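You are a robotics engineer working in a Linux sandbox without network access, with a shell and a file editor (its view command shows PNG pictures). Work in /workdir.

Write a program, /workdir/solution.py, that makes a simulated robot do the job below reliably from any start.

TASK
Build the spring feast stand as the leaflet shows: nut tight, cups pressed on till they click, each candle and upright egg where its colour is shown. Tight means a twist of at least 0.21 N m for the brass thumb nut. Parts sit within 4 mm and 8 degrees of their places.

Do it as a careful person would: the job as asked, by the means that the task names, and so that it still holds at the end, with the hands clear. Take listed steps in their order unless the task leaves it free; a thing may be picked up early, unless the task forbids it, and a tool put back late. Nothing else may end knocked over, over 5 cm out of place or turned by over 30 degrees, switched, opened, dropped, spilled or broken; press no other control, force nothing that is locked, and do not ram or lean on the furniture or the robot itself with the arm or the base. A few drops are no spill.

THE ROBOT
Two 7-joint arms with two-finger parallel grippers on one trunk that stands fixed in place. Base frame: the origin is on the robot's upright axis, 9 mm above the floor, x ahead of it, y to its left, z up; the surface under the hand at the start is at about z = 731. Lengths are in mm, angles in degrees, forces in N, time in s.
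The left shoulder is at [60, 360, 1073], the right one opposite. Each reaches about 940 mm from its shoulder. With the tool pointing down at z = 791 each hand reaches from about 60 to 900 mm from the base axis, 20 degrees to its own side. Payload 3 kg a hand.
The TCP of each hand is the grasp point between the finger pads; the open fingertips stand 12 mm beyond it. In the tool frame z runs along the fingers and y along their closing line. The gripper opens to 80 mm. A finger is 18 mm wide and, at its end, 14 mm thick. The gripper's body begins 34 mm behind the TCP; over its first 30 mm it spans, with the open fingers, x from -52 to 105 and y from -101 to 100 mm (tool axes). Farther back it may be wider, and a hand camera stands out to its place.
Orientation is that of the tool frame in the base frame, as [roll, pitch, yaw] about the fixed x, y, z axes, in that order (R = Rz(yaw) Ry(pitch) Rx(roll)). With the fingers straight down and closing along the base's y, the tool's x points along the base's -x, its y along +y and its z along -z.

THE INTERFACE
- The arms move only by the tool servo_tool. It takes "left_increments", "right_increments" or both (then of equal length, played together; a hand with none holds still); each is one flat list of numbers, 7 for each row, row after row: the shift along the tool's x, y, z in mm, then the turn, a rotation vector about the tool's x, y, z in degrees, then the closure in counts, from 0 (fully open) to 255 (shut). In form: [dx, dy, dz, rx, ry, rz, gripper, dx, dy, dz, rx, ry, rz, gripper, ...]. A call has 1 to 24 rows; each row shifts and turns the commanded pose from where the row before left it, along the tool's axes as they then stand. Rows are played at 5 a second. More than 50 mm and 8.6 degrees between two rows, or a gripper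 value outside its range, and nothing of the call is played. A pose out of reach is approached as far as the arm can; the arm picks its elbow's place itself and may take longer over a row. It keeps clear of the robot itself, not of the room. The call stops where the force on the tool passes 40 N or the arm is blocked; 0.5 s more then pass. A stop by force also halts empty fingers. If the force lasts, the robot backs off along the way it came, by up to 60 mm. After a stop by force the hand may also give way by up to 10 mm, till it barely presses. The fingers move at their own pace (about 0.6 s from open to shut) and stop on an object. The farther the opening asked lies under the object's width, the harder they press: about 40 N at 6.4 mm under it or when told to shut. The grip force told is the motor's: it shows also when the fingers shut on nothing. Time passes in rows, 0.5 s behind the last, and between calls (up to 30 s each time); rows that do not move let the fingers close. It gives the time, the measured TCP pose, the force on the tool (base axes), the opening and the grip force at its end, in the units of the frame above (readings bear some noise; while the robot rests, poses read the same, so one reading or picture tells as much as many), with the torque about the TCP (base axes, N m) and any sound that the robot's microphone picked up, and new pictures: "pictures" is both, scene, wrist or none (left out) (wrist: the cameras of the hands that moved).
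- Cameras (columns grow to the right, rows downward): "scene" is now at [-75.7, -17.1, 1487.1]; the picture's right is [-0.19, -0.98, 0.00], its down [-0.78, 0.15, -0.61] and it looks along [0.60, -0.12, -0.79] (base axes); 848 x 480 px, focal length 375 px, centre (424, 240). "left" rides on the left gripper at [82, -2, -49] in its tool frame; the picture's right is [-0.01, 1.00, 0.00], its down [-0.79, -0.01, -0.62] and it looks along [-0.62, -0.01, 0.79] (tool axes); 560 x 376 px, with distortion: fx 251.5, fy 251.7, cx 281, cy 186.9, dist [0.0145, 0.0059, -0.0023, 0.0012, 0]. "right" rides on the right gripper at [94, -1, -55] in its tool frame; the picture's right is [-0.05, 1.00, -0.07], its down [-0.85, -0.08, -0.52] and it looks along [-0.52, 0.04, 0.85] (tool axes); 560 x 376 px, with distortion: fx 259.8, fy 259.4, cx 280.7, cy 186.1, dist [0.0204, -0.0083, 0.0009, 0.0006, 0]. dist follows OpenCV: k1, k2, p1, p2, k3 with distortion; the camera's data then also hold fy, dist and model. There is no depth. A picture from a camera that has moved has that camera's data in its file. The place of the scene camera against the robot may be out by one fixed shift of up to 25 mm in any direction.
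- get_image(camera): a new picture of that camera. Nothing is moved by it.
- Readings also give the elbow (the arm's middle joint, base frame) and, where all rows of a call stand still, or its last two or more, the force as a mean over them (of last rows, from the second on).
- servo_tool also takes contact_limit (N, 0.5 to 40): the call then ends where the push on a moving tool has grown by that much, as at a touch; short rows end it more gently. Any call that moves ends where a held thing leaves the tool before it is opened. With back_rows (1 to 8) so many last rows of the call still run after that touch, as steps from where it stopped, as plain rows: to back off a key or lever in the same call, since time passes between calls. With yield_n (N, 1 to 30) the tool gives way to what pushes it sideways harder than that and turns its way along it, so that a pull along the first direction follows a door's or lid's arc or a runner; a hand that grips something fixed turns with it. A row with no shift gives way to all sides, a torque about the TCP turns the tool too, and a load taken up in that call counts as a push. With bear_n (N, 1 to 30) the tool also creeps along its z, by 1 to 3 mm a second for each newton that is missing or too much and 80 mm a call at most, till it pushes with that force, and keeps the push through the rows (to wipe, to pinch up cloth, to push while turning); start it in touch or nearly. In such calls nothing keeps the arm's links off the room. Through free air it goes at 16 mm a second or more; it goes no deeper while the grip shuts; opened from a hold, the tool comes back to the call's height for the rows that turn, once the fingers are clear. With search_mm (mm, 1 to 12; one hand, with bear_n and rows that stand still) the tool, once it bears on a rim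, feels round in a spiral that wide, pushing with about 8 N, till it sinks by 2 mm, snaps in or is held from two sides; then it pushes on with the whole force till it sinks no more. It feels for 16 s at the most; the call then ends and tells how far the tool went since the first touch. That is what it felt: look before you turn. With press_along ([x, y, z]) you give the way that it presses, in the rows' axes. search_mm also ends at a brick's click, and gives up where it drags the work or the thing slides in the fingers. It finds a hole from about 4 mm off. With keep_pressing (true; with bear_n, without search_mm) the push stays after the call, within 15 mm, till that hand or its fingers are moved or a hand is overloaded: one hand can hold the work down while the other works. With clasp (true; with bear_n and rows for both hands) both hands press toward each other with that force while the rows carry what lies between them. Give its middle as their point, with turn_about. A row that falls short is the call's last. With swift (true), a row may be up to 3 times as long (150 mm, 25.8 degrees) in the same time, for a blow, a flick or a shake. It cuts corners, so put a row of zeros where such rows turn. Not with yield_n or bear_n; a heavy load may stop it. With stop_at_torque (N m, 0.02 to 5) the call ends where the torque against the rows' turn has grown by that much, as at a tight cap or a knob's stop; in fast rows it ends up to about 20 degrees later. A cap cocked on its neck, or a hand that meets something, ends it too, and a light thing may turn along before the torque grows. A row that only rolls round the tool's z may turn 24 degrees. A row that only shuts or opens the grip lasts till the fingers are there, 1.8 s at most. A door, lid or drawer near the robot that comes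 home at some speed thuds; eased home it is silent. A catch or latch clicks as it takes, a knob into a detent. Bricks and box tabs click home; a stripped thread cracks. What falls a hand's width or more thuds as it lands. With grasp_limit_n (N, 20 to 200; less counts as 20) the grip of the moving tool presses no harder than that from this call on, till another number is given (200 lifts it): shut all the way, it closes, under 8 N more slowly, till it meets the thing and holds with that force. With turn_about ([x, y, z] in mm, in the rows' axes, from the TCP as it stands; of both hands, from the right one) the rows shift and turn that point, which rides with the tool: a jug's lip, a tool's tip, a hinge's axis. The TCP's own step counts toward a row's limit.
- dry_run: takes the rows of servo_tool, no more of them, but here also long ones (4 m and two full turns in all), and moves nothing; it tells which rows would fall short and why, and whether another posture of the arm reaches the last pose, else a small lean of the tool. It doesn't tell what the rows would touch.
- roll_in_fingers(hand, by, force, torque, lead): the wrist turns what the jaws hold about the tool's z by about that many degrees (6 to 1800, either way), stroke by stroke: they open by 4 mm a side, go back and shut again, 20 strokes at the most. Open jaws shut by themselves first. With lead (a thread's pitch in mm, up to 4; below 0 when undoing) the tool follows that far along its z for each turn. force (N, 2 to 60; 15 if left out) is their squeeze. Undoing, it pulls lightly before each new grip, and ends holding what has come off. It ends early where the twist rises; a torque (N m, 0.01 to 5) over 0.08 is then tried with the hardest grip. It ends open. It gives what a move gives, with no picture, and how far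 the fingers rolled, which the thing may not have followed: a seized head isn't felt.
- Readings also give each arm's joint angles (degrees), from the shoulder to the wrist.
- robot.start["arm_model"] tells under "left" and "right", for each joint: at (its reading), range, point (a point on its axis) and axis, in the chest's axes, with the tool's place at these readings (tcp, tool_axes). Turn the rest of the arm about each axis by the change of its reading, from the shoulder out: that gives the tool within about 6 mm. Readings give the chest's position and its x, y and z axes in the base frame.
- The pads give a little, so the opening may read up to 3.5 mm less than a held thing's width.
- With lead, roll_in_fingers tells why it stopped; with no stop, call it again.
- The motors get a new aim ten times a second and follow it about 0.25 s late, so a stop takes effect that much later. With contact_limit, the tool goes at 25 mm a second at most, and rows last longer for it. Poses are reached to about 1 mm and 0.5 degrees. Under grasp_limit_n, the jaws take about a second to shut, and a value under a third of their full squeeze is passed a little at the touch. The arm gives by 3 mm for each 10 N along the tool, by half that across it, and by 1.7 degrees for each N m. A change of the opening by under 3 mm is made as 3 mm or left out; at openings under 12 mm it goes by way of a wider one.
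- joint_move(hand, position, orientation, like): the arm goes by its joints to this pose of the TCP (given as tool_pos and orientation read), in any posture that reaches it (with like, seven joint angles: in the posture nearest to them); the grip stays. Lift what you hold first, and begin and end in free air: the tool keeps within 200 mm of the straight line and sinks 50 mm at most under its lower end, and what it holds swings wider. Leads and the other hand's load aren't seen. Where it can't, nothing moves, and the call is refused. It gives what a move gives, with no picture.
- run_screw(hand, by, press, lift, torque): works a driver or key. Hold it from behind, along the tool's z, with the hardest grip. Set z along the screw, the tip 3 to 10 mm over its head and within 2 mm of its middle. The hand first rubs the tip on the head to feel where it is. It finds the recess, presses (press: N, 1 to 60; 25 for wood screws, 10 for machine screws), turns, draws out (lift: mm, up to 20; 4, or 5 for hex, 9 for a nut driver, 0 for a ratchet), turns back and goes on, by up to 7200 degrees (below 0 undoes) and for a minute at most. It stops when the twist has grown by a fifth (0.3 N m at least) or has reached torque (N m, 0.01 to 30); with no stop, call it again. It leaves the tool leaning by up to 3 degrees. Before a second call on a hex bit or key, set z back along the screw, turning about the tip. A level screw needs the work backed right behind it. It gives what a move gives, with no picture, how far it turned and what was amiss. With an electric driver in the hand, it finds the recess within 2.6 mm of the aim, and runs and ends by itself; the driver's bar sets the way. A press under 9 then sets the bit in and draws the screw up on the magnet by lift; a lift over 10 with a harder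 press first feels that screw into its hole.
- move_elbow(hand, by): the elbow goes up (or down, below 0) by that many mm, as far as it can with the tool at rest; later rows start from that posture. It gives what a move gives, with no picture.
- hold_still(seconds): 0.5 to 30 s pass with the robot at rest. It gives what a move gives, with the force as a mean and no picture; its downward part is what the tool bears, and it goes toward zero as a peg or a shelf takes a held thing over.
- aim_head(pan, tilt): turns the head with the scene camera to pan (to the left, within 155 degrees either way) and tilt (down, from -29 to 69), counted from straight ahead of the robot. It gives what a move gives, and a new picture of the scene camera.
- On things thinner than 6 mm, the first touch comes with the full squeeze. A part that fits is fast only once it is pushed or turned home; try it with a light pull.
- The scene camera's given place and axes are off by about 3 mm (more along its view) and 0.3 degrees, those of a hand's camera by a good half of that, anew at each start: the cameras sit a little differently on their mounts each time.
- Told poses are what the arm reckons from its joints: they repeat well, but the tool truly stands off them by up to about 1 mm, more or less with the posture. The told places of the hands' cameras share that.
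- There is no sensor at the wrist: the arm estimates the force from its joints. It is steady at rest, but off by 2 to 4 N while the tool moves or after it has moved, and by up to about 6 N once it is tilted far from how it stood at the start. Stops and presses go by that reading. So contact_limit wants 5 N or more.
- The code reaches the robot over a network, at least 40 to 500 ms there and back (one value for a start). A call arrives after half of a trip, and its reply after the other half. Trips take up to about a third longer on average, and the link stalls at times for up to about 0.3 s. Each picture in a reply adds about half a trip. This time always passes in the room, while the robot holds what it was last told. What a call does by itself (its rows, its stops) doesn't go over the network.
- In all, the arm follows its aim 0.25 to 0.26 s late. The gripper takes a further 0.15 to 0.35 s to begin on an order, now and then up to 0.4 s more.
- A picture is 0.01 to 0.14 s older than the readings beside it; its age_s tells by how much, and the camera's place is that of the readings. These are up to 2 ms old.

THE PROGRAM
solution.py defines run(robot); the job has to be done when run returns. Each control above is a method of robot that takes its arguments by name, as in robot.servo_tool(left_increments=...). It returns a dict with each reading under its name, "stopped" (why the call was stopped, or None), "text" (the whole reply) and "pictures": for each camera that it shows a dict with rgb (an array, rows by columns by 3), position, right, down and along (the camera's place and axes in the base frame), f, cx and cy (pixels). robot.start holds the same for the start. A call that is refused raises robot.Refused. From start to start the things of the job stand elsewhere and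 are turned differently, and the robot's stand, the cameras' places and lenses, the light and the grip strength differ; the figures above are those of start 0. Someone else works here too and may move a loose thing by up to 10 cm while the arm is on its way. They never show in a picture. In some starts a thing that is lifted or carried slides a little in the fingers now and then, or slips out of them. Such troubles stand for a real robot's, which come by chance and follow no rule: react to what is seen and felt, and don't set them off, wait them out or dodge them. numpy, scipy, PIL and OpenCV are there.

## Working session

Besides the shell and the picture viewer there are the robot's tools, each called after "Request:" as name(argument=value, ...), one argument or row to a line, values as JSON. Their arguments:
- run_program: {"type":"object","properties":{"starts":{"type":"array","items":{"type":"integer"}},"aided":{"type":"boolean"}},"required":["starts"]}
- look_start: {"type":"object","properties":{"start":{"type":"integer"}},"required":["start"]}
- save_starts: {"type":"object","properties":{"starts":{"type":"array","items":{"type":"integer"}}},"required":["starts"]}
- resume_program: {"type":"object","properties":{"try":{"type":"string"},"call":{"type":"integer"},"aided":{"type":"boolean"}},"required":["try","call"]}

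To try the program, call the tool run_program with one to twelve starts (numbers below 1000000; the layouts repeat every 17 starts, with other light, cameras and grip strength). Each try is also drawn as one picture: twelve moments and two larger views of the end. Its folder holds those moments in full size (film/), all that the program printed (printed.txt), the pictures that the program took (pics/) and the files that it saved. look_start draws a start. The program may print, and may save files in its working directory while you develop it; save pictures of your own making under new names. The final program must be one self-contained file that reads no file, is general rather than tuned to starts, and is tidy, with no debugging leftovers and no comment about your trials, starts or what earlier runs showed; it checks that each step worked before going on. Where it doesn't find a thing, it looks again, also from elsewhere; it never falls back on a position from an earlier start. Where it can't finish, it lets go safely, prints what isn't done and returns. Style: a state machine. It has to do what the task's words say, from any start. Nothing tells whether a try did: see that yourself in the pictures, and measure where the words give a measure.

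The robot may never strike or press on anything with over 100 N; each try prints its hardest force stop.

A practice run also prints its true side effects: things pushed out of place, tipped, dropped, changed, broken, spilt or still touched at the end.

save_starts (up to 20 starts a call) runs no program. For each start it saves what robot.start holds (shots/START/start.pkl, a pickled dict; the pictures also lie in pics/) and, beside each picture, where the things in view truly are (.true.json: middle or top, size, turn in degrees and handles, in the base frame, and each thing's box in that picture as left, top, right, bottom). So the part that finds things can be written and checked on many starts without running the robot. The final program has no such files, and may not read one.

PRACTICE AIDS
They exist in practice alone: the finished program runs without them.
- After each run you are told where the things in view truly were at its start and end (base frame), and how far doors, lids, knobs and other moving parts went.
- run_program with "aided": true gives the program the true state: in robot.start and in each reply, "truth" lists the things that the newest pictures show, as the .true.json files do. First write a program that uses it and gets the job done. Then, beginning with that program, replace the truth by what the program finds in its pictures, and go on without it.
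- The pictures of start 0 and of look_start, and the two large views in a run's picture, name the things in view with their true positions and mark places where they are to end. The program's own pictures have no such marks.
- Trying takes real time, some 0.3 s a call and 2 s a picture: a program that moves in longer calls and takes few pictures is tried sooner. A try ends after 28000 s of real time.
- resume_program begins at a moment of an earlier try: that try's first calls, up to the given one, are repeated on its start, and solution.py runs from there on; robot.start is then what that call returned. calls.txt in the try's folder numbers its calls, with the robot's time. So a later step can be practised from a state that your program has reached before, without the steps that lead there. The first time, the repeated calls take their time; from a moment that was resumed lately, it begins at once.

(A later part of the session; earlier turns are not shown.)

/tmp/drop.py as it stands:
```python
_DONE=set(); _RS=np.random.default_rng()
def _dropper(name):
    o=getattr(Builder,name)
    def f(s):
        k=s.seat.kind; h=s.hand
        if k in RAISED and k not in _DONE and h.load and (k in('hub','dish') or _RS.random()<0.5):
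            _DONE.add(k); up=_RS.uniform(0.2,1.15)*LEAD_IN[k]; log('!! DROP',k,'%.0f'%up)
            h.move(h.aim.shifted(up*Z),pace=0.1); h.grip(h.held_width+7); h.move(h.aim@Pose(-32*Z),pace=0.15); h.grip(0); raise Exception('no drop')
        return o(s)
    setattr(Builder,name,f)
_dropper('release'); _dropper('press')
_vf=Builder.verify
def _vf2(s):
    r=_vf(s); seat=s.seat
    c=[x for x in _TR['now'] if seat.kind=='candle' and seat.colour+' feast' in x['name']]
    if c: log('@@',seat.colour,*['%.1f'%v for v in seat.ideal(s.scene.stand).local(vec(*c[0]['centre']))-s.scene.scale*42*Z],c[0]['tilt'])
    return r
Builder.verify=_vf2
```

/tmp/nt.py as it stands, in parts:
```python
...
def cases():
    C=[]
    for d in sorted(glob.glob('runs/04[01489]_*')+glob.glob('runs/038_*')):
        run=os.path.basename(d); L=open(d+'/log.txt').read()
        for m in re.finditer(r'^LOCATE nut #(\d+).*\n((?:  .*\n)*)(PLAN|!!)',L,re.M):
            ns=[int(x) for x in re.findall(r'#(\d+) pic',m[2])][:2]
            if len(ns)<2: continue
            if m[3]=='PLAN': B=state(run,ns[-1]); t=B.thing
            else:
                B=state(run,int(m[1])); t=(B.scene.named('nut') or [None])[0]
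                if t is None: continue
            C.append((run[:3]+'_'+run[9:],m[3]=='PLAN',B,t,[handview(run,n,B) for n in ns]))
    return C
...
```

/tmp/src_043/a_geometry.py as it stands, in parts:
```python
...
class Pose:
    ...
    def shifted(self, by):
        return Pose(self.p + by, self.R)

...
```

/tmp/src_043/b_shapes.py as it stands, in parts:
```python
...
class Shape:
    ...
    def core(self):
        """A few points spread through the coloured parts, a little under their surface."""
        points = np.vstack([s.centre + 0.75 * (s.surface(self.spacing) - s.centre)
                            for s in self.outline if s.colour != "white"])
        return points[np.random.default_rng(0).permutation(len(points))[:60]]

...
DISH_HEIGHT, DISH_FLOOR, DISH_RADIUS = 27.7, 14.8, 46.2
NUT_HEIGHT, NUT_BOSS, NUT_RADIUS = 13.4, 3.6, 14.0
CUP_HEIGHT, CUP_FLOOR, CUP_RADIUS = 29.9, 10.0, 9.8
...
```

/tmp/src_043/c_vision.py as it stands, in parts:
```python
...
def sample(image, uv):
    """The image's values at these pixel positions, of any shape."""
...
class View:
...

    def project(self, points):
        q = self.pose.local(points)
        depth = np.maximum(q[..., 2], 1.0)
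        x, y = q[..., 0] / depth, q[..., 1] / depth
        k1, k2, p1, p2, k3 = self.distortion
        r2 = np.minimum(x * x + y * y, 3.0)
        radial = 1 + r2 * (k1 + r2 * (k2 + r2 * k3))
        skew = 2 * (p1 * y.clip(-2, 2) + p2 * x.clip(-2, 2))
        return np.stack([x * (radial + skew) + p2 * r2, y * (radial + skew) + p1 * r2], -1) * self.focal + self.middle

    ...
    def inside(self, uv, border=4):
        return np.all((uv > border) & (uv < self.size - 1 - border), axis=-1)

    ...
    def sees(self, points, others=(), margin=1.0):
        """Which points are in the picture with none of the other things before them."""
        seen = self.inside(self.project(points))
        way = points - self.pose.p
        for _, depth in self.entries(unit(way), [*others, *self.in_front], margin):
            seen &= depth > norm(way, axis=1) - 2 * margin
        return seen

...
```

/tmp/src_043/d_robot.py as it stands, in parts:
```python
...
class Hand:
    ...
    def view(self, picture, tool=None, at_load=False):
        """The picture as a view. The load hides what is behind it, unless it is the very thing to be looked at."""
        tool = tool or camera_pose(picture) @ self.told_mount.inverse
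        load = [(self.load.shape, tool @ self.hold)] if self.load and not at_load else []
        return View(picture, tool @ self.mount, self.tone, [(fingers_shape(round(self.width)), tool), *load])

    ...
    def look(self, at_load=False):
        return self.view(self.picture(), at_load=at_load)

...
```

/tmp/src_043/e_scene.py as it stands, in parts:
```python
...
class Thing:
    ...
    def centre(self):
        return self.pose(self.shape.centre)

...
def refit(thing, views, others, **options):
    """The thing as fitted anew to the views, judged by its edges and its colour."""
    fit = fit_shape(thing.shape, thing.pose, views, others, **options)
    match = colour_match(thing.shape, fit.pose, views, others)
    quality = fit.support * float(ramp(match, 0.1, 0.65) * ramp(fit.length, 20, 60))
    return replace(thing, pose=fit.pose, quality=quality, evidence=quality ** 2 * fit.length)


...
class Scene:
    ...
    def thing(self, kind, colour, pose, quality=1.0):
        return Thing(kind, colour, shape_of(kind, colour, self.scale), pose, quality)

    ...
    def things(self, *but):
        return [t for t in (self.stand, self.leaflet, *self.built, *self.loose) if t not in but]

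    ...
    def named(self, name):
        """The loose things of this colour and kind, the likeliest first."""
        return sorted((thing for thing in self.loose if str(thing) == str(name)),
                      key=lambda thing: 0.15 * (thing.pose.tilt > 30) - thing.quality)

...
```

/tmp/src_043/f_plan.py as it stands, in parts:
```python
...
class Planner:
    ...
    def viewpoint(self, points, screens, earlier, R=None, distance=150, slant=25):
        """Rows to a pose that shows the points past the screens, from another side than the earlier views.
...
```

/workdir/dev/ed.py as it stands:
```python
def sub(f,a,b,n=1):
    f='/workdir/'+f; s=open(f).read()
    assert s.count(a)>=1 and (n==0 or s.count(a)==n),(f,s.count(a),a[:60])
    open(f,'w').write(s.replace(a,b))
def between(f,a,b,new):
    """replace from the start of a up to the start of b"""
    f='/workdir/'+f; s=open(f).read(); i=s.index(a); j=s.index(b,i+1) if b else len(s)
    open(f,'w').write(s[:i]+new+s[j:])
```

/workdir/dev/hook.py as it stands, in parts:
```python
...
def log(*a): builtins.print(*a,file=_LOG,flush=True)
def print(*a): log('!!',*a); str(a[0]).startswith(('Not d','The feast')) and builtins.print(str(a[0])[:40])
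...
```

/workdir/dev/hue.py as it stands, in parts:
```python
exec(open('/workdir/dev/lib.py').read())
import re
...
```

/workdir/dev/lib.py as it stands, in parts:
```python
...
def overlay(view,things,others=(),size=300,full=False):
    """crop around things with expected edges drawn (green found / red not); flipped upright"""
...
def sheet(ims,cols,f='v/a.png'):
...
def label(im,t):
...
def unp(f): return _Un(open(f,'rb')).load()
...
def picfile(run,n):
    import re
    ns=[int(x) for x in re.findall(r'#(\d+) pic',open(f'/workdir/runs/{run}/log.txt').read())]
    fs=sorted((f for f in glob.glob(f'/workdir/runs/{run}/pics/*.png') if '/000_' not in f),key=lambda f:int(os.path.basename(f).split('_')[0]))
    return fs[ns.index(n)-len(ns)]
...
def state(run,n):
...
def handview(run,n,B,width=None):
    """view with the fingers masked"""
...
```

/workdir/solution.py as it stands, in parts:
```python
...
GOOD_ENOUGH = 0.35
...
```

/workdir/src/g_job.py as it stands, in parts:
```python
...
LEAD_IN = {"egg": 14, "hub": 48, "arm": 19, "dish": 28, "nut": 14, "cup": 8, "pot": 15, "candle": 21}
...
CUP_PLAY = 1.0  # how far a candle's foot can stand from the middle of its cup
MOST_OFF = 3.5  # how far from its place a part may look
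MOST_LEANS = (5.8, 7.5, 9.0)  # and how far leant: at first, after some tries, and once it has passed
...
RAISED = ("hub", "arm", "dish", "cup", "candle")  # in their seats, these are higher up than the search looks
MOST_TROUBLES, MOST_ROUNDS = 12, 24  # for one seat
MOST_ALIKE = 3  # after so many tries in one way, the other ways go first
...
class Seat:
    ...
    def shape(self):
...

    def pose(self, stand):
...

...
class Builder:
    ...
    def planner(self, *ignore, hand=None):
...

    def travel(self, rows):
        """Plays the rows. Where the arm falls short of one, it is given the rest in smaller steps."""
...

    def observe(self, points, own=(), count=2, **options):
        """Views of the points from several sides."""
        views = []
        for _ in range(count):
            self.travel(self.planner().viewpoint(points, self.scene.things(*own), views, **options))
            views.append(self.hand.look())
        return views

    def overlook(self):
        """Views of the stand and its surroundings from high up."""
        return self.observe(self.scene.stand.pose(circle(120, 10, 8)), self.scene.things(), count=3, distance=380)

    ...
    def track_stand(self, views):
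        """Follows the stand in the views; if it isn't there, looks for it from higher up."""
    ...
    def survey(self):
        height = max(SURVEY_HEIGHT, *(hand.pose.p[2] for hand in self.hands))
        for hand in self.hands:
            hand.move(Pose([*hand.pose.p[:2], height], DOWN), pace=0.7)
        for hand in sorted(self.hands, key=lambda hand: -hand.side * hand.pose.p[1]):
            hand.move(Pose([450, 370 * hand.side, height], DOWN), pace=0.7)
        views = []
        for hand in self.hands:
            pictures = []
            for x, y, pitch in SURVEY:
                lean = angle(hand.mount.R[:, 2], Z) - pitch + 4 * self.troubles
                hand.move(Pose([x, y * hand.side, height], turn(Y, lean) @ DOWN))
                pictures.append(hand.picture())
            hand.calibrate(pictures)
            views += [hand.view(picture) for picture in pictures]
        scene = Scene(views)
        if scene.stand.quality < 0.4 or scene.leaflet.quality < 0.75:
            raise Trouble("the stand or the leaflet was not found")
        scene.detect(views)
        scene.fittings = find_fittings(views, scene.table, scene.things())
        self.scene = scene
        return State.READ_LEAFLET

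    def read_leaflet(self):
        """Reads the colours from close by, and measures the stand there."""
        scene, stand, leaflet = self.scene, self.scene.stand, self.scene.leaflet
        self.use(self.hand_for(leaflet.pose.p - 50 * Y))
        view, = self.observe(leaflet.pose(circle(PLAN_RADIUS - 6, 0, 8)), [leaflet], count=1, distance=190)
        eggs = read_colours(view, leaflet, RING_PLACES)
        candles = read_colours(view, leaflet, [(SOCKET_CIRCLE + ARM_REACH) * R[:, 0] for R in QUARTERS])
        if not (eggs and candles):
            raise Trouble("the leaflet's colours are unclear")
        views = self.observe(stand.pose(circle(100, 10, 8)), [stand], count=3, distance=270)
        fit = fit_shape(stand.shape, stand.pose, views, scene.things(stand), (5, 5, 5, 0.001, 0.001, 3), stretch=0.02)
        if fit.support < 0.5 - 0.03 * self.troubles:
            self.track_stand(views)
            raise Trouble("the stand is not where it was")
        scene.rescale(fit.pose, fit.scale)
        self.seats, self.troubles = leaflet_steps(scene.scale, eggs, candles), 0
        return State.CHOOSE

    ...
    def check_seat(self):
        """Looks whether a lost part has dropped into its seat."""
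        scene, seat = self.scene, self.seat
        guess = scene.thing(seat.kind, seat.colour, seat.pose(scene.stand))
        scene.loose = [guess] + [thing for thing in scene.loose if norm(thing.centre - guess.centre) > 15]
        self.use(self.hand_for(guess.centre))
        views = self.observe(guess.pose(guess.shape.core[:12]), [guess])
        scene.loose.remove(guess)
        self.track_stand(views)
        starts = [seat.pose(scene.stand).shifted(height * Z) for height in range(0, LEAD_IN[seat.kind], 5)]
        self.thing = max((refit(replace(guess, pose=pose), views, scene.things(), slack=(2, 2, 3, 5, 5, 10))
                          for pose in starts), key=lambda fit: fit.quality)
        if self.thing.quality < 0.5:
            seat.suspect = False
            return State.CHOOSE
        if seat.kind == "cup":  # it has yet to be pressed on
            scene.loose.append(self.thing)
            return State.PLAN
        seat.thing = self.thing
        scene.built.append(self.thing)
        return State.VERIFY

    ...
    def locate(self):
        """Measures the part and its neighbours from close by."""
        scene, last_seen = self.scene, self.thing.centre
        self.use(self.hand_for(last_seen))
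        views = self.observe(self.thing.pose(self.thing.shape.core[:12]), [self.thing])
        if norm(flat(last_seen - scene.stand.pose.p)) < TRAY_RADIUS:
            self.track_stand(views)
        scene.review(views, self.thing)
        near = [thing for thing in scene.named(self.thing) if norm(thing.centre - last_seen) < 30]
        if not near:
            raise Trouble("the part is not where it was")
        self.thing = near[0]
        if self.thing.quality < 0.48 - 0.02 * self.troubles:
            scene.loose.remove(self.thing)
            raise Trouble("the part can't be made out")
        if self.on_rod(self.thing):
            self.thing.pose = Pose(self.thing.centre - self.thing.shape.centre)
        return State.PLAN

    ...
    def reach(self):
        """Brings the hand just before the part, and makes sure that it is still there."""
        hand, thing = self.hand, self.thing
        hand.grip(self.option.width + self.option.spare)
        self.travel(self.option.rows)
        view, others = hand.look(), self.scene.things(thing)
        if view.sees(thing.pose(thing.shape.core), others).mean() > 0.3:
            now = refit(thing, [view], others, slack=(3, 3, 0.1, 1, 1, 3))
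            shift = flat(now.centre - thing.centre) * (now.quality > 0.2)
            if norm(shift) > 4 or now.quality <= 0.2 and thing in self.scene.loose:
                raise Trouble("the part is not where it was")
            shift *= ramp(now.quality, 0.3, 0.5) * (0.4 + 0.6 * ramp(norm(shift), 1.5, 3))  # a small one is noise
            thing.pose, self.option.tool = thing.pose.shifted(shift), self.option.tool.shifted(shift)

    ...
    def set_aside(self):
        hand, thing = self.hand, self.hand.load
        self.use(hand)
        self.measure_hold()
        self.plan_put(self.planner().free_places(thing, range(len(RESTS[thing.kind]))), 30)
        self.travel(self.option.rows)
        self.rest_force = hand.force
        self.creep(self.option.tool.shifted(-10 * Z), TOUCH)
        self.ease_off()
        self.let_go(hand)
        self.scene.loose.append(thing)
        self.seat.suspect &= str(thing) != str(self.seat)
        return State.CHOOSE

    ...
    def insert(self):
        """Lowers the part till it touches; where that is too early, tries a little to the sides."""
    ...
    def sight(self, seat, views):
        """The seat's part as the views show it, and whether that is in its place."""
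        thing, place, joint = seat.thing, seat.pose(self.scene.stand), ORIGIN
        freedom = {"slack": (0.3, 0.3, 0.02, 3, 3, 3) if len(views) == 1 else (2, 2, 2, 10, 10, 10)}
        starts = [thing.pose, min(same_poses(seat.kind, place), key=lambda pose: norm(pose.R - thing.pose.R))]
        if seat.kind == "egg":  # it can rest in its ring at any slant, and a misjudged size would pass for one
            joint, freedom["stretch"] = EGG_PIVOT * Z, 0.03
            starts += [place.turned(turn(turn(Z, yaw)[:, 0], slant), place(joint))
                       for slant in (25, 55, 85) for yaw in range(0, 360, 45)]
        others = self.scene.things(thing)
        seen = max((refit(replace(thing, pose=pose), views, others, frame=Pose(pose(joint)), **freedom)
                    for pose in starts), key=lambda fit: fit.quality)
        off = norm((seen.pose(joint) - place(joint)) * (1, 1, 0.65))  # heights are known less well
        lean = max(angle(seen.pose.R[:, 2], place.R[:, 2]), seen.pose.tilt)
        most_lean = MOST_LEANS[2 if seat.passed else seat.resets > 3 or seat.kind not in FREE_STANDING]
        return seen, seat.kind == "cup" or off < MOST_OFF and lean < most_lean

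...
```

View /workdir/v/a.png

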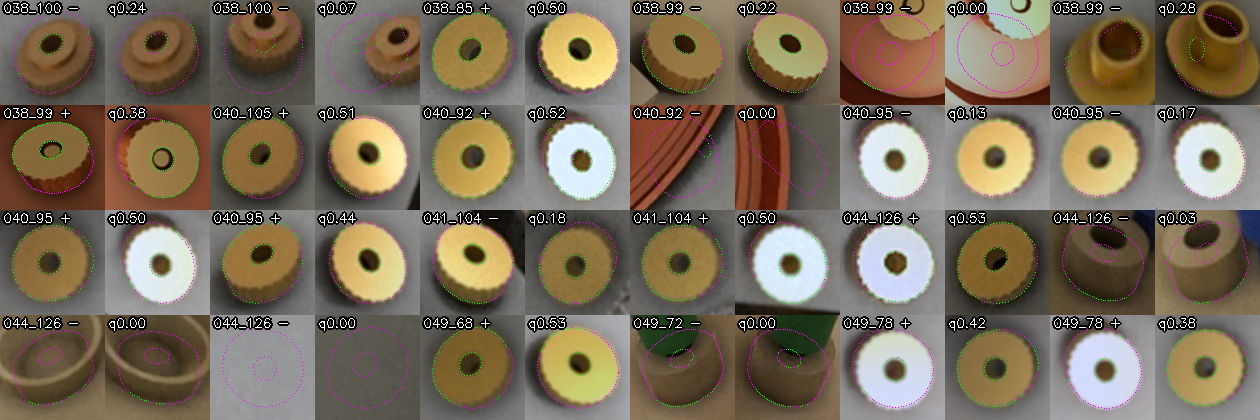

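```bash
cd /workdir && python3 - <<'EOF'
import sys; sys.path.insert(0,'dev')
from ed import sub, between
f='src/g_job.py'
sub('src/c_vision.py','''    def project(self, points):
''','''    def glare(self, points):
        """The share of the points at which a lamp's reflection washes the colour out."""
        _, saturation, value = (sample(channel, self.project(points)) for channel in self.hsv)
        return np.mean((value > 190) & (saturation < 0.55))

    def project(self, points):
''')
between(f,'    def observe(self','    def overlook(self','''    def observe(self, points, own=(), count=2, spare=0, **options):
        """Views of the points from several sides. Spare views stand in for those that are spoilt by glare."""
        views = []
        while len(views) < count + min(spare, sum(view.glare(points) > MOST_GLARE for view in views)):
            self.travel(self.planner().viewpoint(points, self.scene.things(*own), views, **options))
            views.append(self.hand.look())
        return sorted(views, key=lambda view: view.glare(points))[:count]

''')
sub(f,'''        views = self.observe(self.thing.pose(self.thing.shape.core[:12]), [self.thing])
''','''        views = self.observe(self.thing.pose(self.thing.shape.core[:12]), [self.thing], spare=2)
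''')
sub(f,'''        view, others = hand.look(), self.scene.things(thing)
        if view.sees(thing.pose(thing.shape.core), others).mean() > 0.3:
''','''        view, others, core = hand.look(), self.scene.things(thing), thing.pose(thing.shape.core)
        if view.sees(core, others).mean() > 0.3 and not (thing.kind == "nut" and view.glare(core) > MOST_GLARE):
''')
sub(f,'''MOST_OFF = 3.5 ''','''MOST_GLARE = 0.3
MOST_OFF = 3.5 ''')
sub(f,'MOST_TROUBLES, MOST_ROUNDS = 12, 24','MOST_TROUBLES, MOST_ROUNDS = 18, 32')
sub(f,'- pitch + 4 * self.troubles','- pitch + 4 * (self.troubles % 8)')
sub(f,'fit.support < 0.5 - 0.03 * self.troubles','fit.support < 0.5 - 0.02 * self.troubles')
sub(f,'''        self.seat.suspect &= str(thing) != str(self.seat)
''','')
sub(f,'''        most_lean = MOST_LEANS[''','''        lean *= 1.2 if len(views) == 1 else 1  # a single view shows only a part of it
        most_lean = MOST_LEANS[''')
sub('src/b_shapes.py','13.4, 3.6, 14.0','13.4, 3.6, 13.8')
EOF
grep -n "NUT_RADIUS" src/*.py | cut -c1-170
cat > /tmp/nt2.py <<'EOF'
import sys; sys.path.insert(0,'/tmp')
from nt import *
R=[]
for name,ok,B,t,V in cases():
    f=refit(t,V,B.scene.things(t),slack=(5,5,2,2,2,2))
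    if ok or name in('040_95','041_104'):
        R+=[(v.glare(f.pose(f.shape.core[:12])),refit(f,[v],B.scene.things(t),slack=(3,3,.1,1,1,3)).quality) for v in V]
R=np.array(R)
for a,b in((0,.1),(.1,.3),(.3,.6),(.6,1.1)):
    q=R[(R[:,0]>=a)&(R[:,0]<b),1]; print('glare',a,b,len(q),np.sort(q)[:8],np.median(q) if len(q) else '')
P=collections.defaultdict(list)
for d in sorted(glob.glob('runs/049_*')):
    run=os.path.basename(d); L=open(d+'/log.txt').read()
    for m in re.finditer(r'^CHECK_SEAT (?:\w+ )?(\w+) #(\d+).*\n((?:  .*\n)*)',L,re.M):
        ns=[int(x) for x in re.findall(r'#(\d+) pic',m[3])][:2]; B=unp(f'{d}/state{int(m[2]):04d}_choose.pkl'); H=state(run,int(m[2])); V=[handview(run,n,H) for n in ns]; sc=B.scene; sc.track_stand(V)
        for seat in B.seats:
            if seat.thing or seat.kind not in RAISED or (seat.parent and not seat.parent.thing): continue
            g=sc.thing(seat.kind,seat.colour,seat.pose(sc.stand))
            if min(v.inside(v.project(g.pose(g.shape.core))).mean() for v in V)<0.7: continue
            t=max((refit(replace(g,pose=g.pose.shifted(h*Z)),V,sc.things(),slack=(2,2,3,5,5,10)) for h in range(0,LEAD_IN[seat.kind],5)),key=lambda f:f.quality)
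            P[seat.kind,seat.suspect].append(round(t.quality,2))
for k in sorted(P): print(k,sorted(P[k])[::1 if k[1] else -1][:8],len(P[k]))
EOF
python3 /tmp/nt2.py
```

```text
src/b_shapes.py:139:NUT_HEIGHT, NUT_BOSS, NUT_RADIUS = 13.4, 3.6, 13.8
src/b_shapes.py:205:    return Shape([lathe([(NUT_RADIUS, NUT_BOSS), (NUT_RADIUS, NUT_HEIGHT)], "brass"),
src/f_plan.py:103:    "nut": [Pinch(Pose(8.5 * Z), 2 * NUT_RADIUS, (6, 9)),
src/f_plan.py:104:            Pinch(Pose(8.5 * Z, turn(X, 180)), 2 * NUT_RADIUS, (8.5,), 0, True)],
src/g_job.py:655:        hand.grip(NUT_RADIUS)
glare 0 0.1 106 [0.23 0.39 0.4  0.4  0.42 0.44 0.52 0.52] 0.816553058940871
glare 0.1 0.3 0 [] 
glare 0.3 0.6 2 [0.2  0.41] 0.30437136306076945
glare 0.6 1.1 20 [0. 0. 0. 0. 0. 0. 0. 0.] 0.02294517310214547
('arm', False) [0.01, 0.0, 0.0, 0.0, 0.0, 0.0, 0.0, 0.0] 13
('arm', True) [0.41, 0.63, 0.65, 0.84, 0.91, 0.98] 6
('candle', True) [0.89, 0.91, 0.92] 3
('cup', False) [0.08, 0.04, 0.02, 0.01, 0.01, 0.01, 0.0, 0.0] 17
('cup', True) [0.08, 0.86, 0.89, 0.9, 0.92] 5
('dish', False) [0.06, 0.06, 0.06, 0.04, 0.04, 0.04, 0.04, 0.03] 8
('dish', True) [0.93, 0.94, 0.97, 0.98, 0.98] 5
('hub', True) [0.85, 0.87, 0.93, 0.96, 0.98, 0.99] 6
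```

```bash
cd /workdir && python3 - <<'EOF'
import sys; sys.path.insert(0,'dev')
from ed import sub
sub('src/g_job.py','        if self.thing.quality < 0.5:\n','        if self.thing.quality < GOOD_ENOUGH:\n')
EOF
awk 'length>120' src/*.py; ./mk "$(sed -n '/^_vf=/,$p' /tmp/drop.py)"; tail -9 solution.py | cut -c1-80; rm -rf /tmp/src_050; cp -r src /tmp/src_050; df -h /workdir | tail -1
```

```text
    finally:
        with open('fits.pkl','wb') as fh: _Pk(fh).dump(_FITS)
_vf=Builder.verify
def _vf2(s):
    r=_vf(s); seat=s.seat
    c=[x for x in _TR['now'] if seat.kind=='candle' and seat.colour+' feast' in 
    if c: log('@@',seat.colour,*['%.1f'%v for v in seat.ideal(s.scene.stand).loc
    return r
Builder.verify=_vf2
/dev/vda        252G   14G   68G  17% /
```

Request:
run_program(
  starts=[78,95,75,76,81,83,108,109,112,114],
  aided=true,
)

```text
start 78: the simulator could not run this start; take another

start 95: the simulator could not run this start; take another

start 75: the program ran to its end; ended at 1797 s after 791 calls; force stops 0; side effects: none; picture: runs/050_start75/film.png
truly, at the start (base frame, mm): copper feast stand middle [424.0, 58.0, 812.0], turned -90.0 degrees; walnut hub block middle [332.0, 337.0, 768.0], turned -35.0 degrees; copper top dish middle [338.0, 434.0, 771.0], turned 34.0 degrees; brass candle arm middle [738.0, 419.0, 763.0], turned -99.0 degrees; red feast candle middle [532.0, -335.0, 799.0], turned 163.0 degrees; red wooden egg middle [623.0, -269.0, 774.0], turned -152.0 degrees; brass candle arm middle [588.0, 272.0, 763.0], turned 68.0 degrees; blue feast candle middle [537.0, -166.0, 799.0], turned 151.0 degrees; blue wooden egg middle [357.0, -346.0, 783.0], turned 128.0 degrees; brass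 candle arm middle [285.0, 253.0, 771.0], turned -159.0 degrees; green feast candle middle [534.0, -219.0, 799.0], turned -42.0 degrees; green wooden egg middle [462.0, -277.0, 785.0], turned -13.0 degrees; brass candle arm middle [355.0, 574.0, 763.0], turned -164.0 degrees; yellow feast candle middle [545.0, -292.0, 799.0], turned 132.0 degrees; yellow wooden egg middle [460.0, -212.0, 785.0], turned 137.0 degrees; brass candle cup middle [363.0, -179.0, 772.0], turned -134.0 degrees
truly, at the end (base frame, mm): copper feast stand middle [484.0, 47.0, 812.0], turned -89.0 degrees; walnut hub block middle [483.0, 47.0, 840.0], turned 1.0 degrees; copper top dish middle [484.0, 47.0, 863.0], turned 56.0 degrees; ribboned wheat pot middle [483.0, 46.0, 905.0], turned 5.0 degrees; brass candle arm middle [427.0, 46.0, 848.0], turned -179.0 degrees; red wooden egg middle [541.0, 106.0, 781.0], turned 60.0 degrees; brass candle arm middle [540.0, 49.0, 848.0], turned 1.0 degrees; blue feast candle middle [576.0, 50.0, 909.0], turned 123.0 degrees; blue wooden egg middle [425.0, 104.0, 781.0], turned -123.0 degrees; green feast candle middle [481.0, 141.0, 909.0], turned -26.0 degrees; green wooden egg middle [427.0, -12.0, 781.0], turned 11.0 degrees; brass candle arm middle [482.0, 104.0, 848.0], turned 91.0 degrees; yellow feast candle middle [391.0, 45.0, 910.0], turned 125.0 degrees; yellow wooden egg middle [543.0, -10.0, 781.0], turned 144.0 degrees; brass candle cup middle [482.0, 139.0, 873.0], turned -131.0 degrees; brass candle cup middle [485.0, -44.0, 874.0], turned -76.0 degrees
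The feast stand is built.

start 76: the simulator could not run this start; take another

start 81: the program ran to its end; ended at 1742 s after 782 calls; force stops 0; side effects: none; picture: runs/050_start81/film.png
truly, at the start (base frame, mm): copper feast stand middle [551.0, -120.0, 810.0], turned -97.0 degrees; walnut hub block middle [422.0, 200.0, 763.0], turned -163.0 degrees; copper top dish middle [475.0, 324.0, 767.0], turned 132.0 degrees; ribboned wheat pot middle [370.0, -64.0, 788.0], turned -4.0 degrees; brass candle arm middle [681.0, 213.0, 767.0], turned -105.0 degrees; red feast candle middle [616.0, -425.0, 796.0], turned 131.0 degrees; red wooden egg middle [490.0, -609.0, 770.0], turned 119.0 degrees; brass candle arm middle [626.0, 391.0, 758.0], turned 174.0 degrees; blue feast candle middle [589.0, -363.0, 796.0], turned -13.0 degrees; blue wooden egg middle [308.0, -497.0, 770.0], turned 33.0 degrees; brass candle arm middle [625.0, 252.0, 767.0], turned -148.0 degrees; green feast candle middle [578.0, -522.0, 796.0], turned 35.0 degrees; green wooden egg middle [503.0, -388.0, 781.0], turned 123.0 degrees; brass candle arm middle [547.0, 141.0, 767.0], turned 113.0 degrees; yellow feast candle middle [594.0, -314.0, 796.0], turned -29.0 degrees; yellow wooden egg middle [508.0, -456.0, 781.0], turned -45.0 degrees
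truly, at the end (base frame, mm): copper feast stand middle [550.0, -119.0, 810.0], turned -98.0 degrees; walnut hub block middle [550.0, -119.0, 839.0], turned 173.0 degrees; copper top dish middle [550.0, -119.0, 864.0], turned 117.0 degrees; ribboned wheat pot middle [551.0, -118.0, 908.0], turned -1.0 degrees; brass candle arm middle [492.0, -111.0, 848.0], turned 173.0 degrees; red feast candle middle [538.0, -216.0, 913.0], turned 141.0 degrees; red wooden egg middle [619.0, -67.0, 777.0], turned 125.0 degrees; blue feast candle middle [648.0, -131.0, 913.0], turned -33.0 degrees; blue wooden egg middle [498.0, -50.0, 777.0], turned 134.0 degrees; brass candle arm middle [609.0, -126.0, 848.0], turned -7.0 degrees; green feast candle middle [563.0, -21.0, 913.0], turned 60.0 degrees; brass candle arm middle [558.0, -60.0, 848.0], turned 83.0 degrees; yellow feast candle middle [453.0, -106.0, 913.0], turned -8.0 degrees; yellow wooden egg middle [602.0, -188.0, 777.0], turned -132.0 degrees; brass candle cup middle [562.0, -23.0, 874.0], turned 30.0 degrees; brass candle cup middle [538.0, -215.0, 874.0], turned -89.0 degrees
The feast stand is built.

start 83: the program ran to its end; ended at 1871 s after 890 calls; force stops 0; side effects: none; picture: runs/050_start83/film.png
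truly, at the start (base frame, mm): copper feast stand middle [485.0, 140.0, 801.0], turned -87.0 degrees; walnut hub block middle [377.0, 385.0, 757.0], turned 129.0 degrees; copper top dish middle [398.0, 481.0, 761.0], turned 30.0 degrees; ribboned wheat pot middle [282.0, 482.0, 781.0], turned -110.0 degrees; brass candle arm middle [562.0, 486.0, 761.0], turned -37.0 degrees; red feast candle middle [595.0, -147.0, 788.0], turned 88.0 degrees; red wooden egg middle [702.0, -241.0, 764.0], turned 179.0 degrees; brass candle arm middle [462.0, 630.0, 753.0], turned 134.0 degrees; blue feast candle middle [598.0, -190.0, 788.0], turned -48.0 degrees; blue wooden egg middle [305.0, 127.0, 764.0], turned -1.0 degrees; brass candle arm middle [724.0, 447.0, 753.0], turned 34.0 degrees; green feast candle middle [607.0, -317.0, 788.0], turned 114.0 degrees; green wooden egg middle [509.0, -197.0, 774.0], turned -112.0 degrees; brass candle arm middle [643.0, 220.0, 753.0], turned 87.0 degrees; yellow feast candle middle [598.0, -233.0, 788.0], turned -5.0 degrees; yellow wooden egg middle [514.0, -260.0, 774.0], turned 129.0 degrees
truly, at the end (base frame, mm): copper feast stand middle [477.0, 143.0, 801.0], turned -88.0 degrees; walnut hub block middle [477.0, 143.0, 828.0], turned -180.0 degrees; copper top dish middle [477.0, 143.0, 851.0], turned 31.0 degrees; ribboned wheat pot middle [477.0, 144.0, 892.0], turned -141.0 degrees; brass candle arm middle [532.0, 144.0, 836.0], turned 1.0 degrees; red feast candle middle [477.0, 51.0, 897.0], turned 101.0 degrees; red wooden egg middle [532.0, 202.0, 770.0], turned 17.0 degrees; brass candle arm middle [421.0, 143.0, 837.0], turned -180.0 degrees; blue feast candle middle [568.0, 144.0, 897.0], turned -84.0 degrees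; blue wooden egg middle [418.0, 198.0, 770.0], turned 17.0 degrees; brass candle arm middle [476.0, 198.0, 836.0], turned 91.0 degrees; green feast candle middle [476.0, 235.0, 897.0], turned 134.0 degrees; green wooden egg middle [421.0, 84.0, 770.0], turned -154.0 degrees; brass candle arm middle [477.0, 88.0, 836.0], turned -90.0 degrees; yellow feast candle middle [386.0, 142.0, 898.0], turned 19.0 degrees; yellow wooden egg middle [535.0, 88.0, 770.0], turned 130.0 degrees
The feast stand is built.

start 108: the program ran to its end; ended at 1523 s after 795 calls; force stops 0; side effects: none; picture: runs/050_start108/film.png
truly, at the start (base frame, mm): copper feast stand middle [490.0, -96.0, 808.0], turned -101.0 degrees; walnut hub block middle [382.0, 211.0, 765.0], turned 160.0 degrees; copper top dish middle [363.0, 309.0, 768.0], turned 108.0 degrees; brass candle arm middle [492.0, 423.0, 760.0], turned 6.0 degrees; red feast candle middle [622.0, -346.0, 795.0], turned 127.0 degrees; red wooden egg middle [516.0, -348.0, 781.0], turned -80.0 degrees; brass candle arm middle [500.0, 180.0, 768.0], turned 44.0 degrees; blue feast candle middle [595.0, -274.0, 795.0], turned -143.0 degrees; blue wooden egg middle [612.0, -549.0, 771.0], turned 113.0 degrees; brass candle arm middle [657.0, 282.0, 760.0], turned -84.0 degrees; green feast candle middle [579.0, -468.0, 795.0], turned -173.0 degrees; green wooden egg middle [513.0, -411.0, 781.0], turned 28.0 degrees; brass candle arm middle [312.0, -93.0, 760.0], turned -36.0 degrees; yellow feast candle middle [592.0, -399.0, 795.0], turned 45.0 degrees; yellow wooden egg middle [448.0, -406.0, 779.0], turned -61.0 degrees; brass thumb nut middle [639.0, 112.0, 753.0], turned 93.0 degrees
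truly, at the end (base frame, mm): copper feast stand middle [489.0, -95.0, 808.0], turned -101.0 degrees; walnut hub block middle [490.0, -95.0, 835.0], turned 169.0 degrees; copper top dish middle [489.0, -95.0, 857.0], turned 139.0 degrees; ribboned wheat pot middle [490.0, -94.0, 898.0], turned 77.0 degrees; brass candle arm middle [543.0, -105.0, 842.0], turned -11.0 degrees; red feast candle middle [472.0, -184.0, 902.0], turned 142.0 degrees; red wooden egg middle [555.0, -50.0, 778.0], turned -112.0 degrees; brass candle arm middle [500.0, -41.0, 843.0], turned 79.0 degrees; blue feast candle middle [579.0, -112.0, 902.0], turned -134.0 degrees; blue wooden egg middle [445.0, -29.0, 778.0], turned 137.0 degrees; green feast candle middle [507.0, -7.0, 903.0], turned -137.0 degrees; green wooden egg middle [423.0, -139.0, 778.0], turned 32.0 degrees; brass candle arm middle [436.0, -85.0, 842.0], turned 169.0 degrees; yellow feast candle middle [401.0, -78.0, 902.0], turned 71.0 degrees; yellow wooden egg middle [534.0, -161.0, 778.0], turned -67.0 degrees; brass candle cup middle [577.0, -112.0, 867.0], turned 151.0 degrees
The feast stand is built.

start 109: the program ran to its end; ended at 1684 s after 737 calls; force stops 0; side effects: none; picture: runs/050_start109/film.png
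truly, at the start (base frame, mm): copper feast stand middle [424.0, 58.0, 812.0], turned -90.0 degrees; walnut hub block middle [332.0, 337.0, 768.0], turned -35.0 degrees; copper top dish middle [338.0, 434.0, 771.0], turned 34.0 degrees; ribboned wheat pot middle [251.0, 102.0, 791.0], turned -144.0 degrees; brass candle arm middle [738.0, 419.0, 763.0], turned -99.0 degrees; red feast candle middle [532.0, -335.0, 799.0], turned 163.0 degrees; red wooden egg middle [623.0, -269.0, 774.0], turned -152.0 degrees; brass candle arm middle [588.0, 272.0, 763.0], turned 68.0 degrees; blue feast candle middle [537.0, -166.0, 799.0], turned 151.0 degrees; blue wooden egg middle [357.0, -347.0, 783.0], turned 128.0 degrees; brass candle arm middle [285.0, 253.0, 771.0], turned -159.0 degrees; green feast candle middle [534.0, -219.0, 799.0], turned -42.0 degrees; green wooden egg middle [462.0, -277.0, 785.0], turned -13.0 degrees; brass candle arm middle [356.0, 573.0, 763.0], turned -164.0 degrees; yellow feast candle middle [545.0, -293.0, 799.0], turned 132.0 degrees; yellow wooden egg middle [460.0, -213.0, 785.0], turned 137.0 degrees
truly, at the end (base frame, mm): copper feast stand middle [423.0, 57.0, 812.0], turned -90.0 degrees; walnut hub block middle [422.0, 57.0, 840.0], turned 0.0 degrees; copper top dish middle [422.0, 57.0, 863.0], turned 54.0 degrees; ribboned wheat pot middle [422.0, 56.0, 905.0], turned -102.0 degrees; brass candle arm middle [366.0, 57.0, 848.0], turned 180.0 degrees; red feast candle middle [422.0, -36.0, 909.0], turned -170.0 degrees; red wooden egg middle [481.0, 115.0, 781.0], turned 54.0 degrees; brass candle arm middle [479.0, 57.0, 848.0], turned 0.0 degrees; blue feast candle middle [516.0, 57.0, 909.0], turned 135.0 degrees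; blue wooden egg middle [365.0, 115.0, 781.0], turned -173.0 degrees; brass candle arm middle [422.0, 1.0, 848.0], turned -90.0 degrees; green feast candle middle [423.0, 151.0, 909.0], turned -12.0 degrees; green wooden egg middle [365.0, -1.0, 781.0], turned 51.0 degrees; yellow feast candle middle [330.0, 57.0, 910.0], turned 138.0 degrees; yellow wooden egg middle [481.0, -1.0, 781.0], turned 133.0 degrees; brass candle cup middle [422.0, -35.0, 873.0], turned -127.0 degrees
The feast stand is built.

start 112: the program ran to its end; ended at 1737 s after 795 calls; force stops 0; side effects: none; picture: runs/050_start112/film.png
truly, at the start (base frame, mm): copper feast stand middle [495.0, 27.0, 796.0], turned -76.0 degrees; walnut hub block middle [386.0, 295.0, 750.0], turned 118.0 degrees; copper top dish middle [403.0, 417.0, 754.0], turned 154.0 degrees; ribboned wheat pot middle [534.0, 385.0, 784.0], turned -13.0 degrees; brass candle arm middle [652.0, 469.0, 745.0], turned 112.0 degrees; red feast candle middle [630.0, -376.0, 782.0], turned 25.0 degrees; red wooden egg middle [531.0, -341.0, 768.0], turned -57.0 degrees; brass candle arm middle [673.0, 163.0, 745.0], turned -91.0 degrees; blue feast candle middle [593.0, -198.0, 782.0], turned -116.0 degrees; blue wooden egg middle [317.0, -38.0, 757.0], turned -14.0 degrees; brass candle arm middle [732.0, 384.0, 745.0], turned 173.0 degrees; green feast candle middle [596.0, -260.0, 782.0], turned 147.0 degrees; green wooden egg middle [435.0, -327.0, 766.0], turned 146.0 degrees; brass candle arm middle [451.0, 212.0, 754.0], turned 172.0 degrees; yellow feast candle middle [602.0, -342.0, 782.0], turned -7.0 degrees; yellow wooden egg middle [525.0, -275.0, 768.0], turned -149.0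 degrees
truly, at the end (base frame, mm): copper feast stand middle [495.0, 27.0, 796.0], turned -76.0 degrees; walnut hub block middle [495.0, 27.0, 825.0], turned 104.0 degrees; copper top dish middle [495.0, 26.0, 848.0], turned 126.0 degrees; ribboned wheat pot middle [495.0, 28.0, 892.0], turned -39.0 degrees; brass candle arm middle [439.0, 13.0, 833.0], turned -166.0 degrees; red feast candle middle [518.0, -65.0, 898.0], turned 50.0 degrees; red wooden egg middle [539.0, 100.0, 764.0], turned -73.0 degrees; brass candle arm middle [551.0, 41.0, 833.0], turned 14.0 degrees; blue feast candle middle [588.0, 51.0, 896.0], turned -123.0 degrees; blue wooden egg middle [423.0, 70.0, 764.0], turned -33.0 degrees; brass candle arm middle [481.0, 84.0, 833.0], turned 104.0 degrees; green feast candle middle [472.0, 121.0, 896.0], turned 174.0 degrees; green wooden egg middle [452.0, -46.0, 764.0], turned -129.0 degrees; brass candle arm middle [509.0, -29.0, 833.0], turned -76.0 degrees; yellow feast candle middle [402.0, 4.0, 896.0], turned 33.0 degrees; yellow wooden egg middle [568.0, -16.0, 764.0], turned -140.0 degrees
The feast stand is built.

start 114: the program ran to its end; ended at 1841 s after 837 calls; force stops 0; side effects: none; picture: runs/050_start114/film.png
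truly, at the start (base frame, mm): copper feast stand middle [576.0, -26.0, 797.0], turned -96.0 degrees; walnut hub block middle [449.0, 273.0, 751.0], turned 73.0 degrees; copper top dish middle [478.0, 376.0, 755.0], turned 88.0 degrees; ribboned wheat pot middle [667.0, 156.0, 784.0], turned -94.0 degrees; brass candle arm middle [840.0, 299.0, 747.0], turned 19.0 degrees; red feast candle middle [645.0, -279.0, 783.0], turned 151.0 degrees; red wooden egg middle [531.0, -494.0, 758.0], turned -148.0 degrees; brass candle arm middle [744.0, 191.0, 747.0], turned 97.0 degrees; blue feast candle middle [665.0, -220.0, 783.0], turned -154.0 degrees; blue wooden egg middle [745.0, -299.0, 758.0], turned -76.0 degrees; brass candle arm middle [728.0, 411.0, 749.0], turned -5.0 degrees; green feast candle middle [692.0, -417.0, 783.0], turned 109.0 degrees; green wooden egg middle [591.0, -364.0, 769.0], turned -26.0 degrees; brass candle arm middle [452.0, 467.0, 747.0], turned 34.0 degrees; yellow feast candle middle [693.0, -330.0, 783.0], turned -132.0 degrees; yellow wooden egg middle [583.0, -298.0, 769.0], turned 147.0 degrees
truly, at the end (base frame, mm): copper feast stand middle [576.0, -29.0, 797.0], turned -101.0 degrees; walnut hub block middle [576.0, -29.0, 825.0], turned -11.0 degrees; copper top dish middle [577.0, -29.0, 848.0], turned 40.0 degrees; ribboned wheat pot middle [576.0, -30.0, 891.0], turned -114.0 degrees; brass candle arm middle [587.0, 27.0, 833.0], turned 79.0 degrees; red wooden egg middle [645.0, 19.0, 765.0], turned 38.0 degrees; brass candle arm middle [520.0, -19.0, 833.0], turned 169.0 degrees; blue feast candle middle [670.0, -46.0, 896.0], turned -143.0 degrees; blue wooden egg middle [529.0, 40.0, 765.0], turned 100.0 degrees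; brass candle arm middle [633.0, -39.0, 833.0], turned -11.0 degrees; green feast candle middle [594.0, 64.0, 896.0], turned 134.0 degrees; green wooden egg middle [507.0, -76.0, 765.0], turned -36.0 degrees; yellow feast candle middle [483.0, -12.0, 896.0], turned -102.0 degrees; yellow wooden egg middle [623.0, -98.0, 765.0], turned 163.0 degrees; brass candle cup middle [484.0, -12.0, 859.0], turned 134.0 degrees; brass candle cup middle [668.0, -46.0, 859.0], turned 82.0 degrees
The feast stand is built.
```

```bash
cd /workdir && for d in runs/050_*; do echo "== $d"; grep -E "^(@@|!!|CHECK_SEAT|SEARCH|Trace)" $d/log.txt | grep -v -E "aim_head" | cut -c1-70 | paste -sd'|'; done
```

```text
== runs/050_start108
!! pick (arm): the arm slipped out of the fingers|SEARCH arm #253 t784|!! pick (cup): the cup slipped out of the fingers|!! pick (cup): the part is not where it was|@@ blue 4.0 -1.9 -2.5 2|@@ green 0.8 -0.7 -1.5 1|@@ yellow 2.3 1.3 -2.5 2|@@ red 4.8 0.7 -2.5 2|!! The feast stand is built.
== runs/050_start109
!! locate (nut): the part is not where it was|SEARCH nut #302 t1084|@@ blue 3.1 -0.4 -2.9 2|@@ green 3.9 0.1 -2.9 2|@@ yellow 2.6 -1.6 -1.9 2|@@ red 2.7 -0.0 -2.9 2|!! The feast stand is built.
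== runs/050_start112
@@ blue 2.2 -2.1 -3.7 2|@@ green 2.3 -0.9 -3.7 2|@@ yellow 3.3 1.2 -3.7 2|@@ red 3.0 -0.3 -1.7 1|!! The feast stand is built.
== runs/050_start114
!! pick (red egg): the part is not where it was|!! locate (red egg): the part is not where it was|SEARCH red egg #45 t369|!! The red egg sits askew, and is set anew.|!! The red egg sits askew, and is set anew.|!! align (arm): there is no room to put the part down|!! align (arm): there is no room to put the part down|@@ blue 3.2 -0.3 -1.8 2|@@ green 3.8 -2.0 -1.8 2|@@ yellow 2.7 -1.0 -1.8 3|@@ red 1.7 0.8 -1.8 2|!! The feast stand is built.
== runs/050_start75
!! read_leaflet (start): the stand is not where it was|!! locate (blue egg): the part can't be made out|SEARCH blue egg #77 t352|!! pick (dish): the dish slipped out of the fingers|SEARCH dish #319 t1131|@@ blue 5.0 0.4 -2.3 3|@@ green 4.4 -0.5 -2.3 2|@@ yellow 1.0 -0.5 -1.3 1|@@ red 1.4 1.7 -1.3 1|!! The feast stand is built.
== runs/050_start76
!! insert (arm): the part does not go into its seat|!! insert (arm): the part does not go into its seat|CHECK_SEAT arm #363 t1022|!! locate (nut): the part is not where it was|!! locate (nut): the part is not where it was|SEARCH nut #471 t1205|!! locate (nut): the part is not where it was|SEARCH nut #485 t1234|!! pick (cup): the hand met something on its way to the part|!! pick (cup): the cup slipped out of the fingers|SEARCH cup #806 t1981|!! pick (cup): the cup slipped out of the fingers|SEARCH cup #841 t2079|@@ yellow 2.2 0.5 -1.9 2|@@ green 4.7 -0.2 -1.9 2|!! The blue candle sits askew, and is set anew.|@@ blue 5.8 -1.5 -2.9 7|@@ blue 2.9 -0.6 -2.9 2|@@ yellow 2.1 -0.5 -1.9 2|@@ green 2.2 -0.7 -1.9 2|@@ red 3.3 1.4 -2.9 3
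== runs/050_start78
!! pick (hub): the part is not where it was|!! pick (hub): the part is not where it was|!! pick (hub): the part is not where it was|!! locate (nut): the part is not where it was|SEARCH nut #327 t1182|!! locate (nut): the part is not where it was|SEARCH nut #338 t1216|!! locate (nut): the part is not where it was|!! locate (nut): the part is not where it was|!! set_aside (nut): the nut slipped out of the fingers|!! locate (nut): the part is not where it was|SEARCH nut #389 t1341|!! locate (nut): the part is not where it was|SEARCH nut #402 t1358|!! locate (nut): the part is not where it was|!! pick (nut): the part is not where it was|!! locate (nut): the part is not where it was|!! locate (nut): the part is not where it was|SEARCH nut #440 t1440|!! locate (nut): the part is not where it was|!! locate (nut): the part is not where it was|SEARCH nut #472 t1530|!! locate (nut): the part is not where it was|SEARCH nut #488 t1560|!! locate (nut): the part is not where it was|SEARCH nut #504 t1598|!! locate (nut): the part is not where it was|SEARCH nut #526 t1649|!! locate (nut): the part is not where it was|SEARCH nut #538 t1694
== runs/050_start81
@@ blue 3.6 -1.0 -2.2 3|@@ green 2.0 0.5 -2.2 2|@@ yellow 2.5 1.4 -2.2 2|@@ red 4.6 2.4 -2.2 2|!! The feast stand is built.
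== runs/050_start83
!! The green egg sits askew, and is set anew.|!! set_aside (arm): the arm slipped out of the fingers|SEARCH arm #334 t1041|!! locate (arm): the part is not where it was|SEARCH arm #349 t1069|!! locate (arm): the part is not where it was|SEARCH arm #367 t1127|!! locate (arm): the part is not where it was|@@ blue 3.5 -2.8 -2.3 2|!! pick (green candle): the green candle slipped out of the fingers|SEARCH green candle #780 t2110|@@ green 2.6 -1.1 -2.3 2|@@ yellow 1.2 -0.9 -1.3 1|@@ red 4.3 -0.7 -2.3 2|!! The feast stand is built.
== runs/050_start95
!! read_leaflet (start): the stand is not where it was|!! The arm sits askew, and is set anew.|CHECK_SEAT arm #237 t761|!! verify (arm): the part has left its seat|CHECK_SEAT arm #270 t856|!! verify (arm): the part has left its seat|CHECK_SEAT arm #305 t940|!! verify (arm): the part has left its seat|CHECK_SEAT arm #339 t1123|!! verify (arm): the part has left its seat|CHECK_SEAT arm #397 t1302|!! locate (arm): the part can't be made out|!! plan (arm): there is no room to take the part|!! verify (arm): the part has left its seat|CHECK_SEAT arm #467 t1568|!! locate (arm): the part is not where it was|!! verify (arm): the part has left its seat|CHECK_SEAT arm #536 t1715|!! plan (arm): there is no room to take the part|!! plan (arm): there is no room to take the part|!! plan (arm): there is no room to take the part
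```

```bash
cd /workdir && for s in 76 78 95; do ls -l --time-style=full-iso runs/050_start$s/log.txt | cut -c24-70; tail -1 runs/050_start$s/log.txt | cut -c1-100; ls runs/050_start$s/pics | wc -l; done; free -m | head -2; python3 - <<'EOF'
import sys,re; sys.path.insert(0,'/workdir/dev')
from lib import *
ims=[]
for run in ('050_start78','050_start76','050_start109'):
    L=open(f'runs/{run}/log.txt').read()
    for m in re.finditer(r'^LOCATE nut #(\d+).*\n((?:  .*\n)*)(PLAN|!!)',L,re.M):
        ns=[int(x) for x in re.findall(r'#(\d+) pic',m[2])]; B=state(run,int(m[1])); t=B.scene.named('nut')[0]
        print(run[9:],m[1],m[3],t.centre.round(),round(t.pose.tilt),'%.2f'%t.quality,len(ns))
        if len(ims)<48:
            try: ims+=[label(overlay(handview(run,n,B),[t],size=105),str(n)) for n in ns]
            except Exception as e: print(repr(e)[:80])
sheet(ims,12)
EOF
```

```text
t 98182 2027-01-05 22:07:07.656359763 +0000 run
   #1089 pic
584
t 68980 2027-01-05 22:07:07.408359752 +0000 run
LOCATE cup #850 t2492
488
t 51311 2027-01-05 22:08:52.561362594 +0000 run
RECOVER arm #568 t2676
392
               total        used        free      shared  buff/cache   available
Mem:            3984         436        2883          13         960        3548
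78 321 !! [ 610. -200.  746.] 8 0.56 2
78 332 !! [ 614. -343.  751.] 76 0.65 2
78 346 !! [ 623. -335.  742.] 0 0.68 2
78 352 !! [ 610. -202.  740.] 10 0.55 2
78 364 PLAN [303. 271. 737.] 0 0.70 3
78 383 !! [595. 320. 749.] 163 0.48 2
78 397 !! [662. 541. 738.] 0 0.75 2
78 406 !! [662. 540. 739.] 0 0.60 2
78 418 PLAN [655. 529. 743.] 0 0.83 2
78 428 !! [663. 540. 739.] 0 0.45 2
78 434 !! [ 612. -199.  742.] 0 0.37 2
78 452 !! [ 617. -335.  750.] 102 0.47 2
78 464 !! [590. 557. 742.] 0 0.88 3
78 483 !! [588. 566. 737.] 0 0.67 2
78 498 !! [587. 565. 739.] 0 0.74 2
78 513 !! [587. 565. 738.] 0 0.73 3
78 531 !! [590. 563. 743.] 172 0.69 2
78 542 PLAN [587. 565. 739.] 0 0.75 2
76 459 !! [ 529. -259.  756.] 0 0.88 2
76 465 !! [260. 122. 750.] 0 0.75 2
76 475 !! [261. 122. 750.] 0 0.53 3
76 522 PLAN [262. 120. 751.] 0 0.68 4
109 295 !! [377. -56. 769.] 116 0.83 2
109 307 PLAN [278. 195. 761.] 0 0.96 2
```

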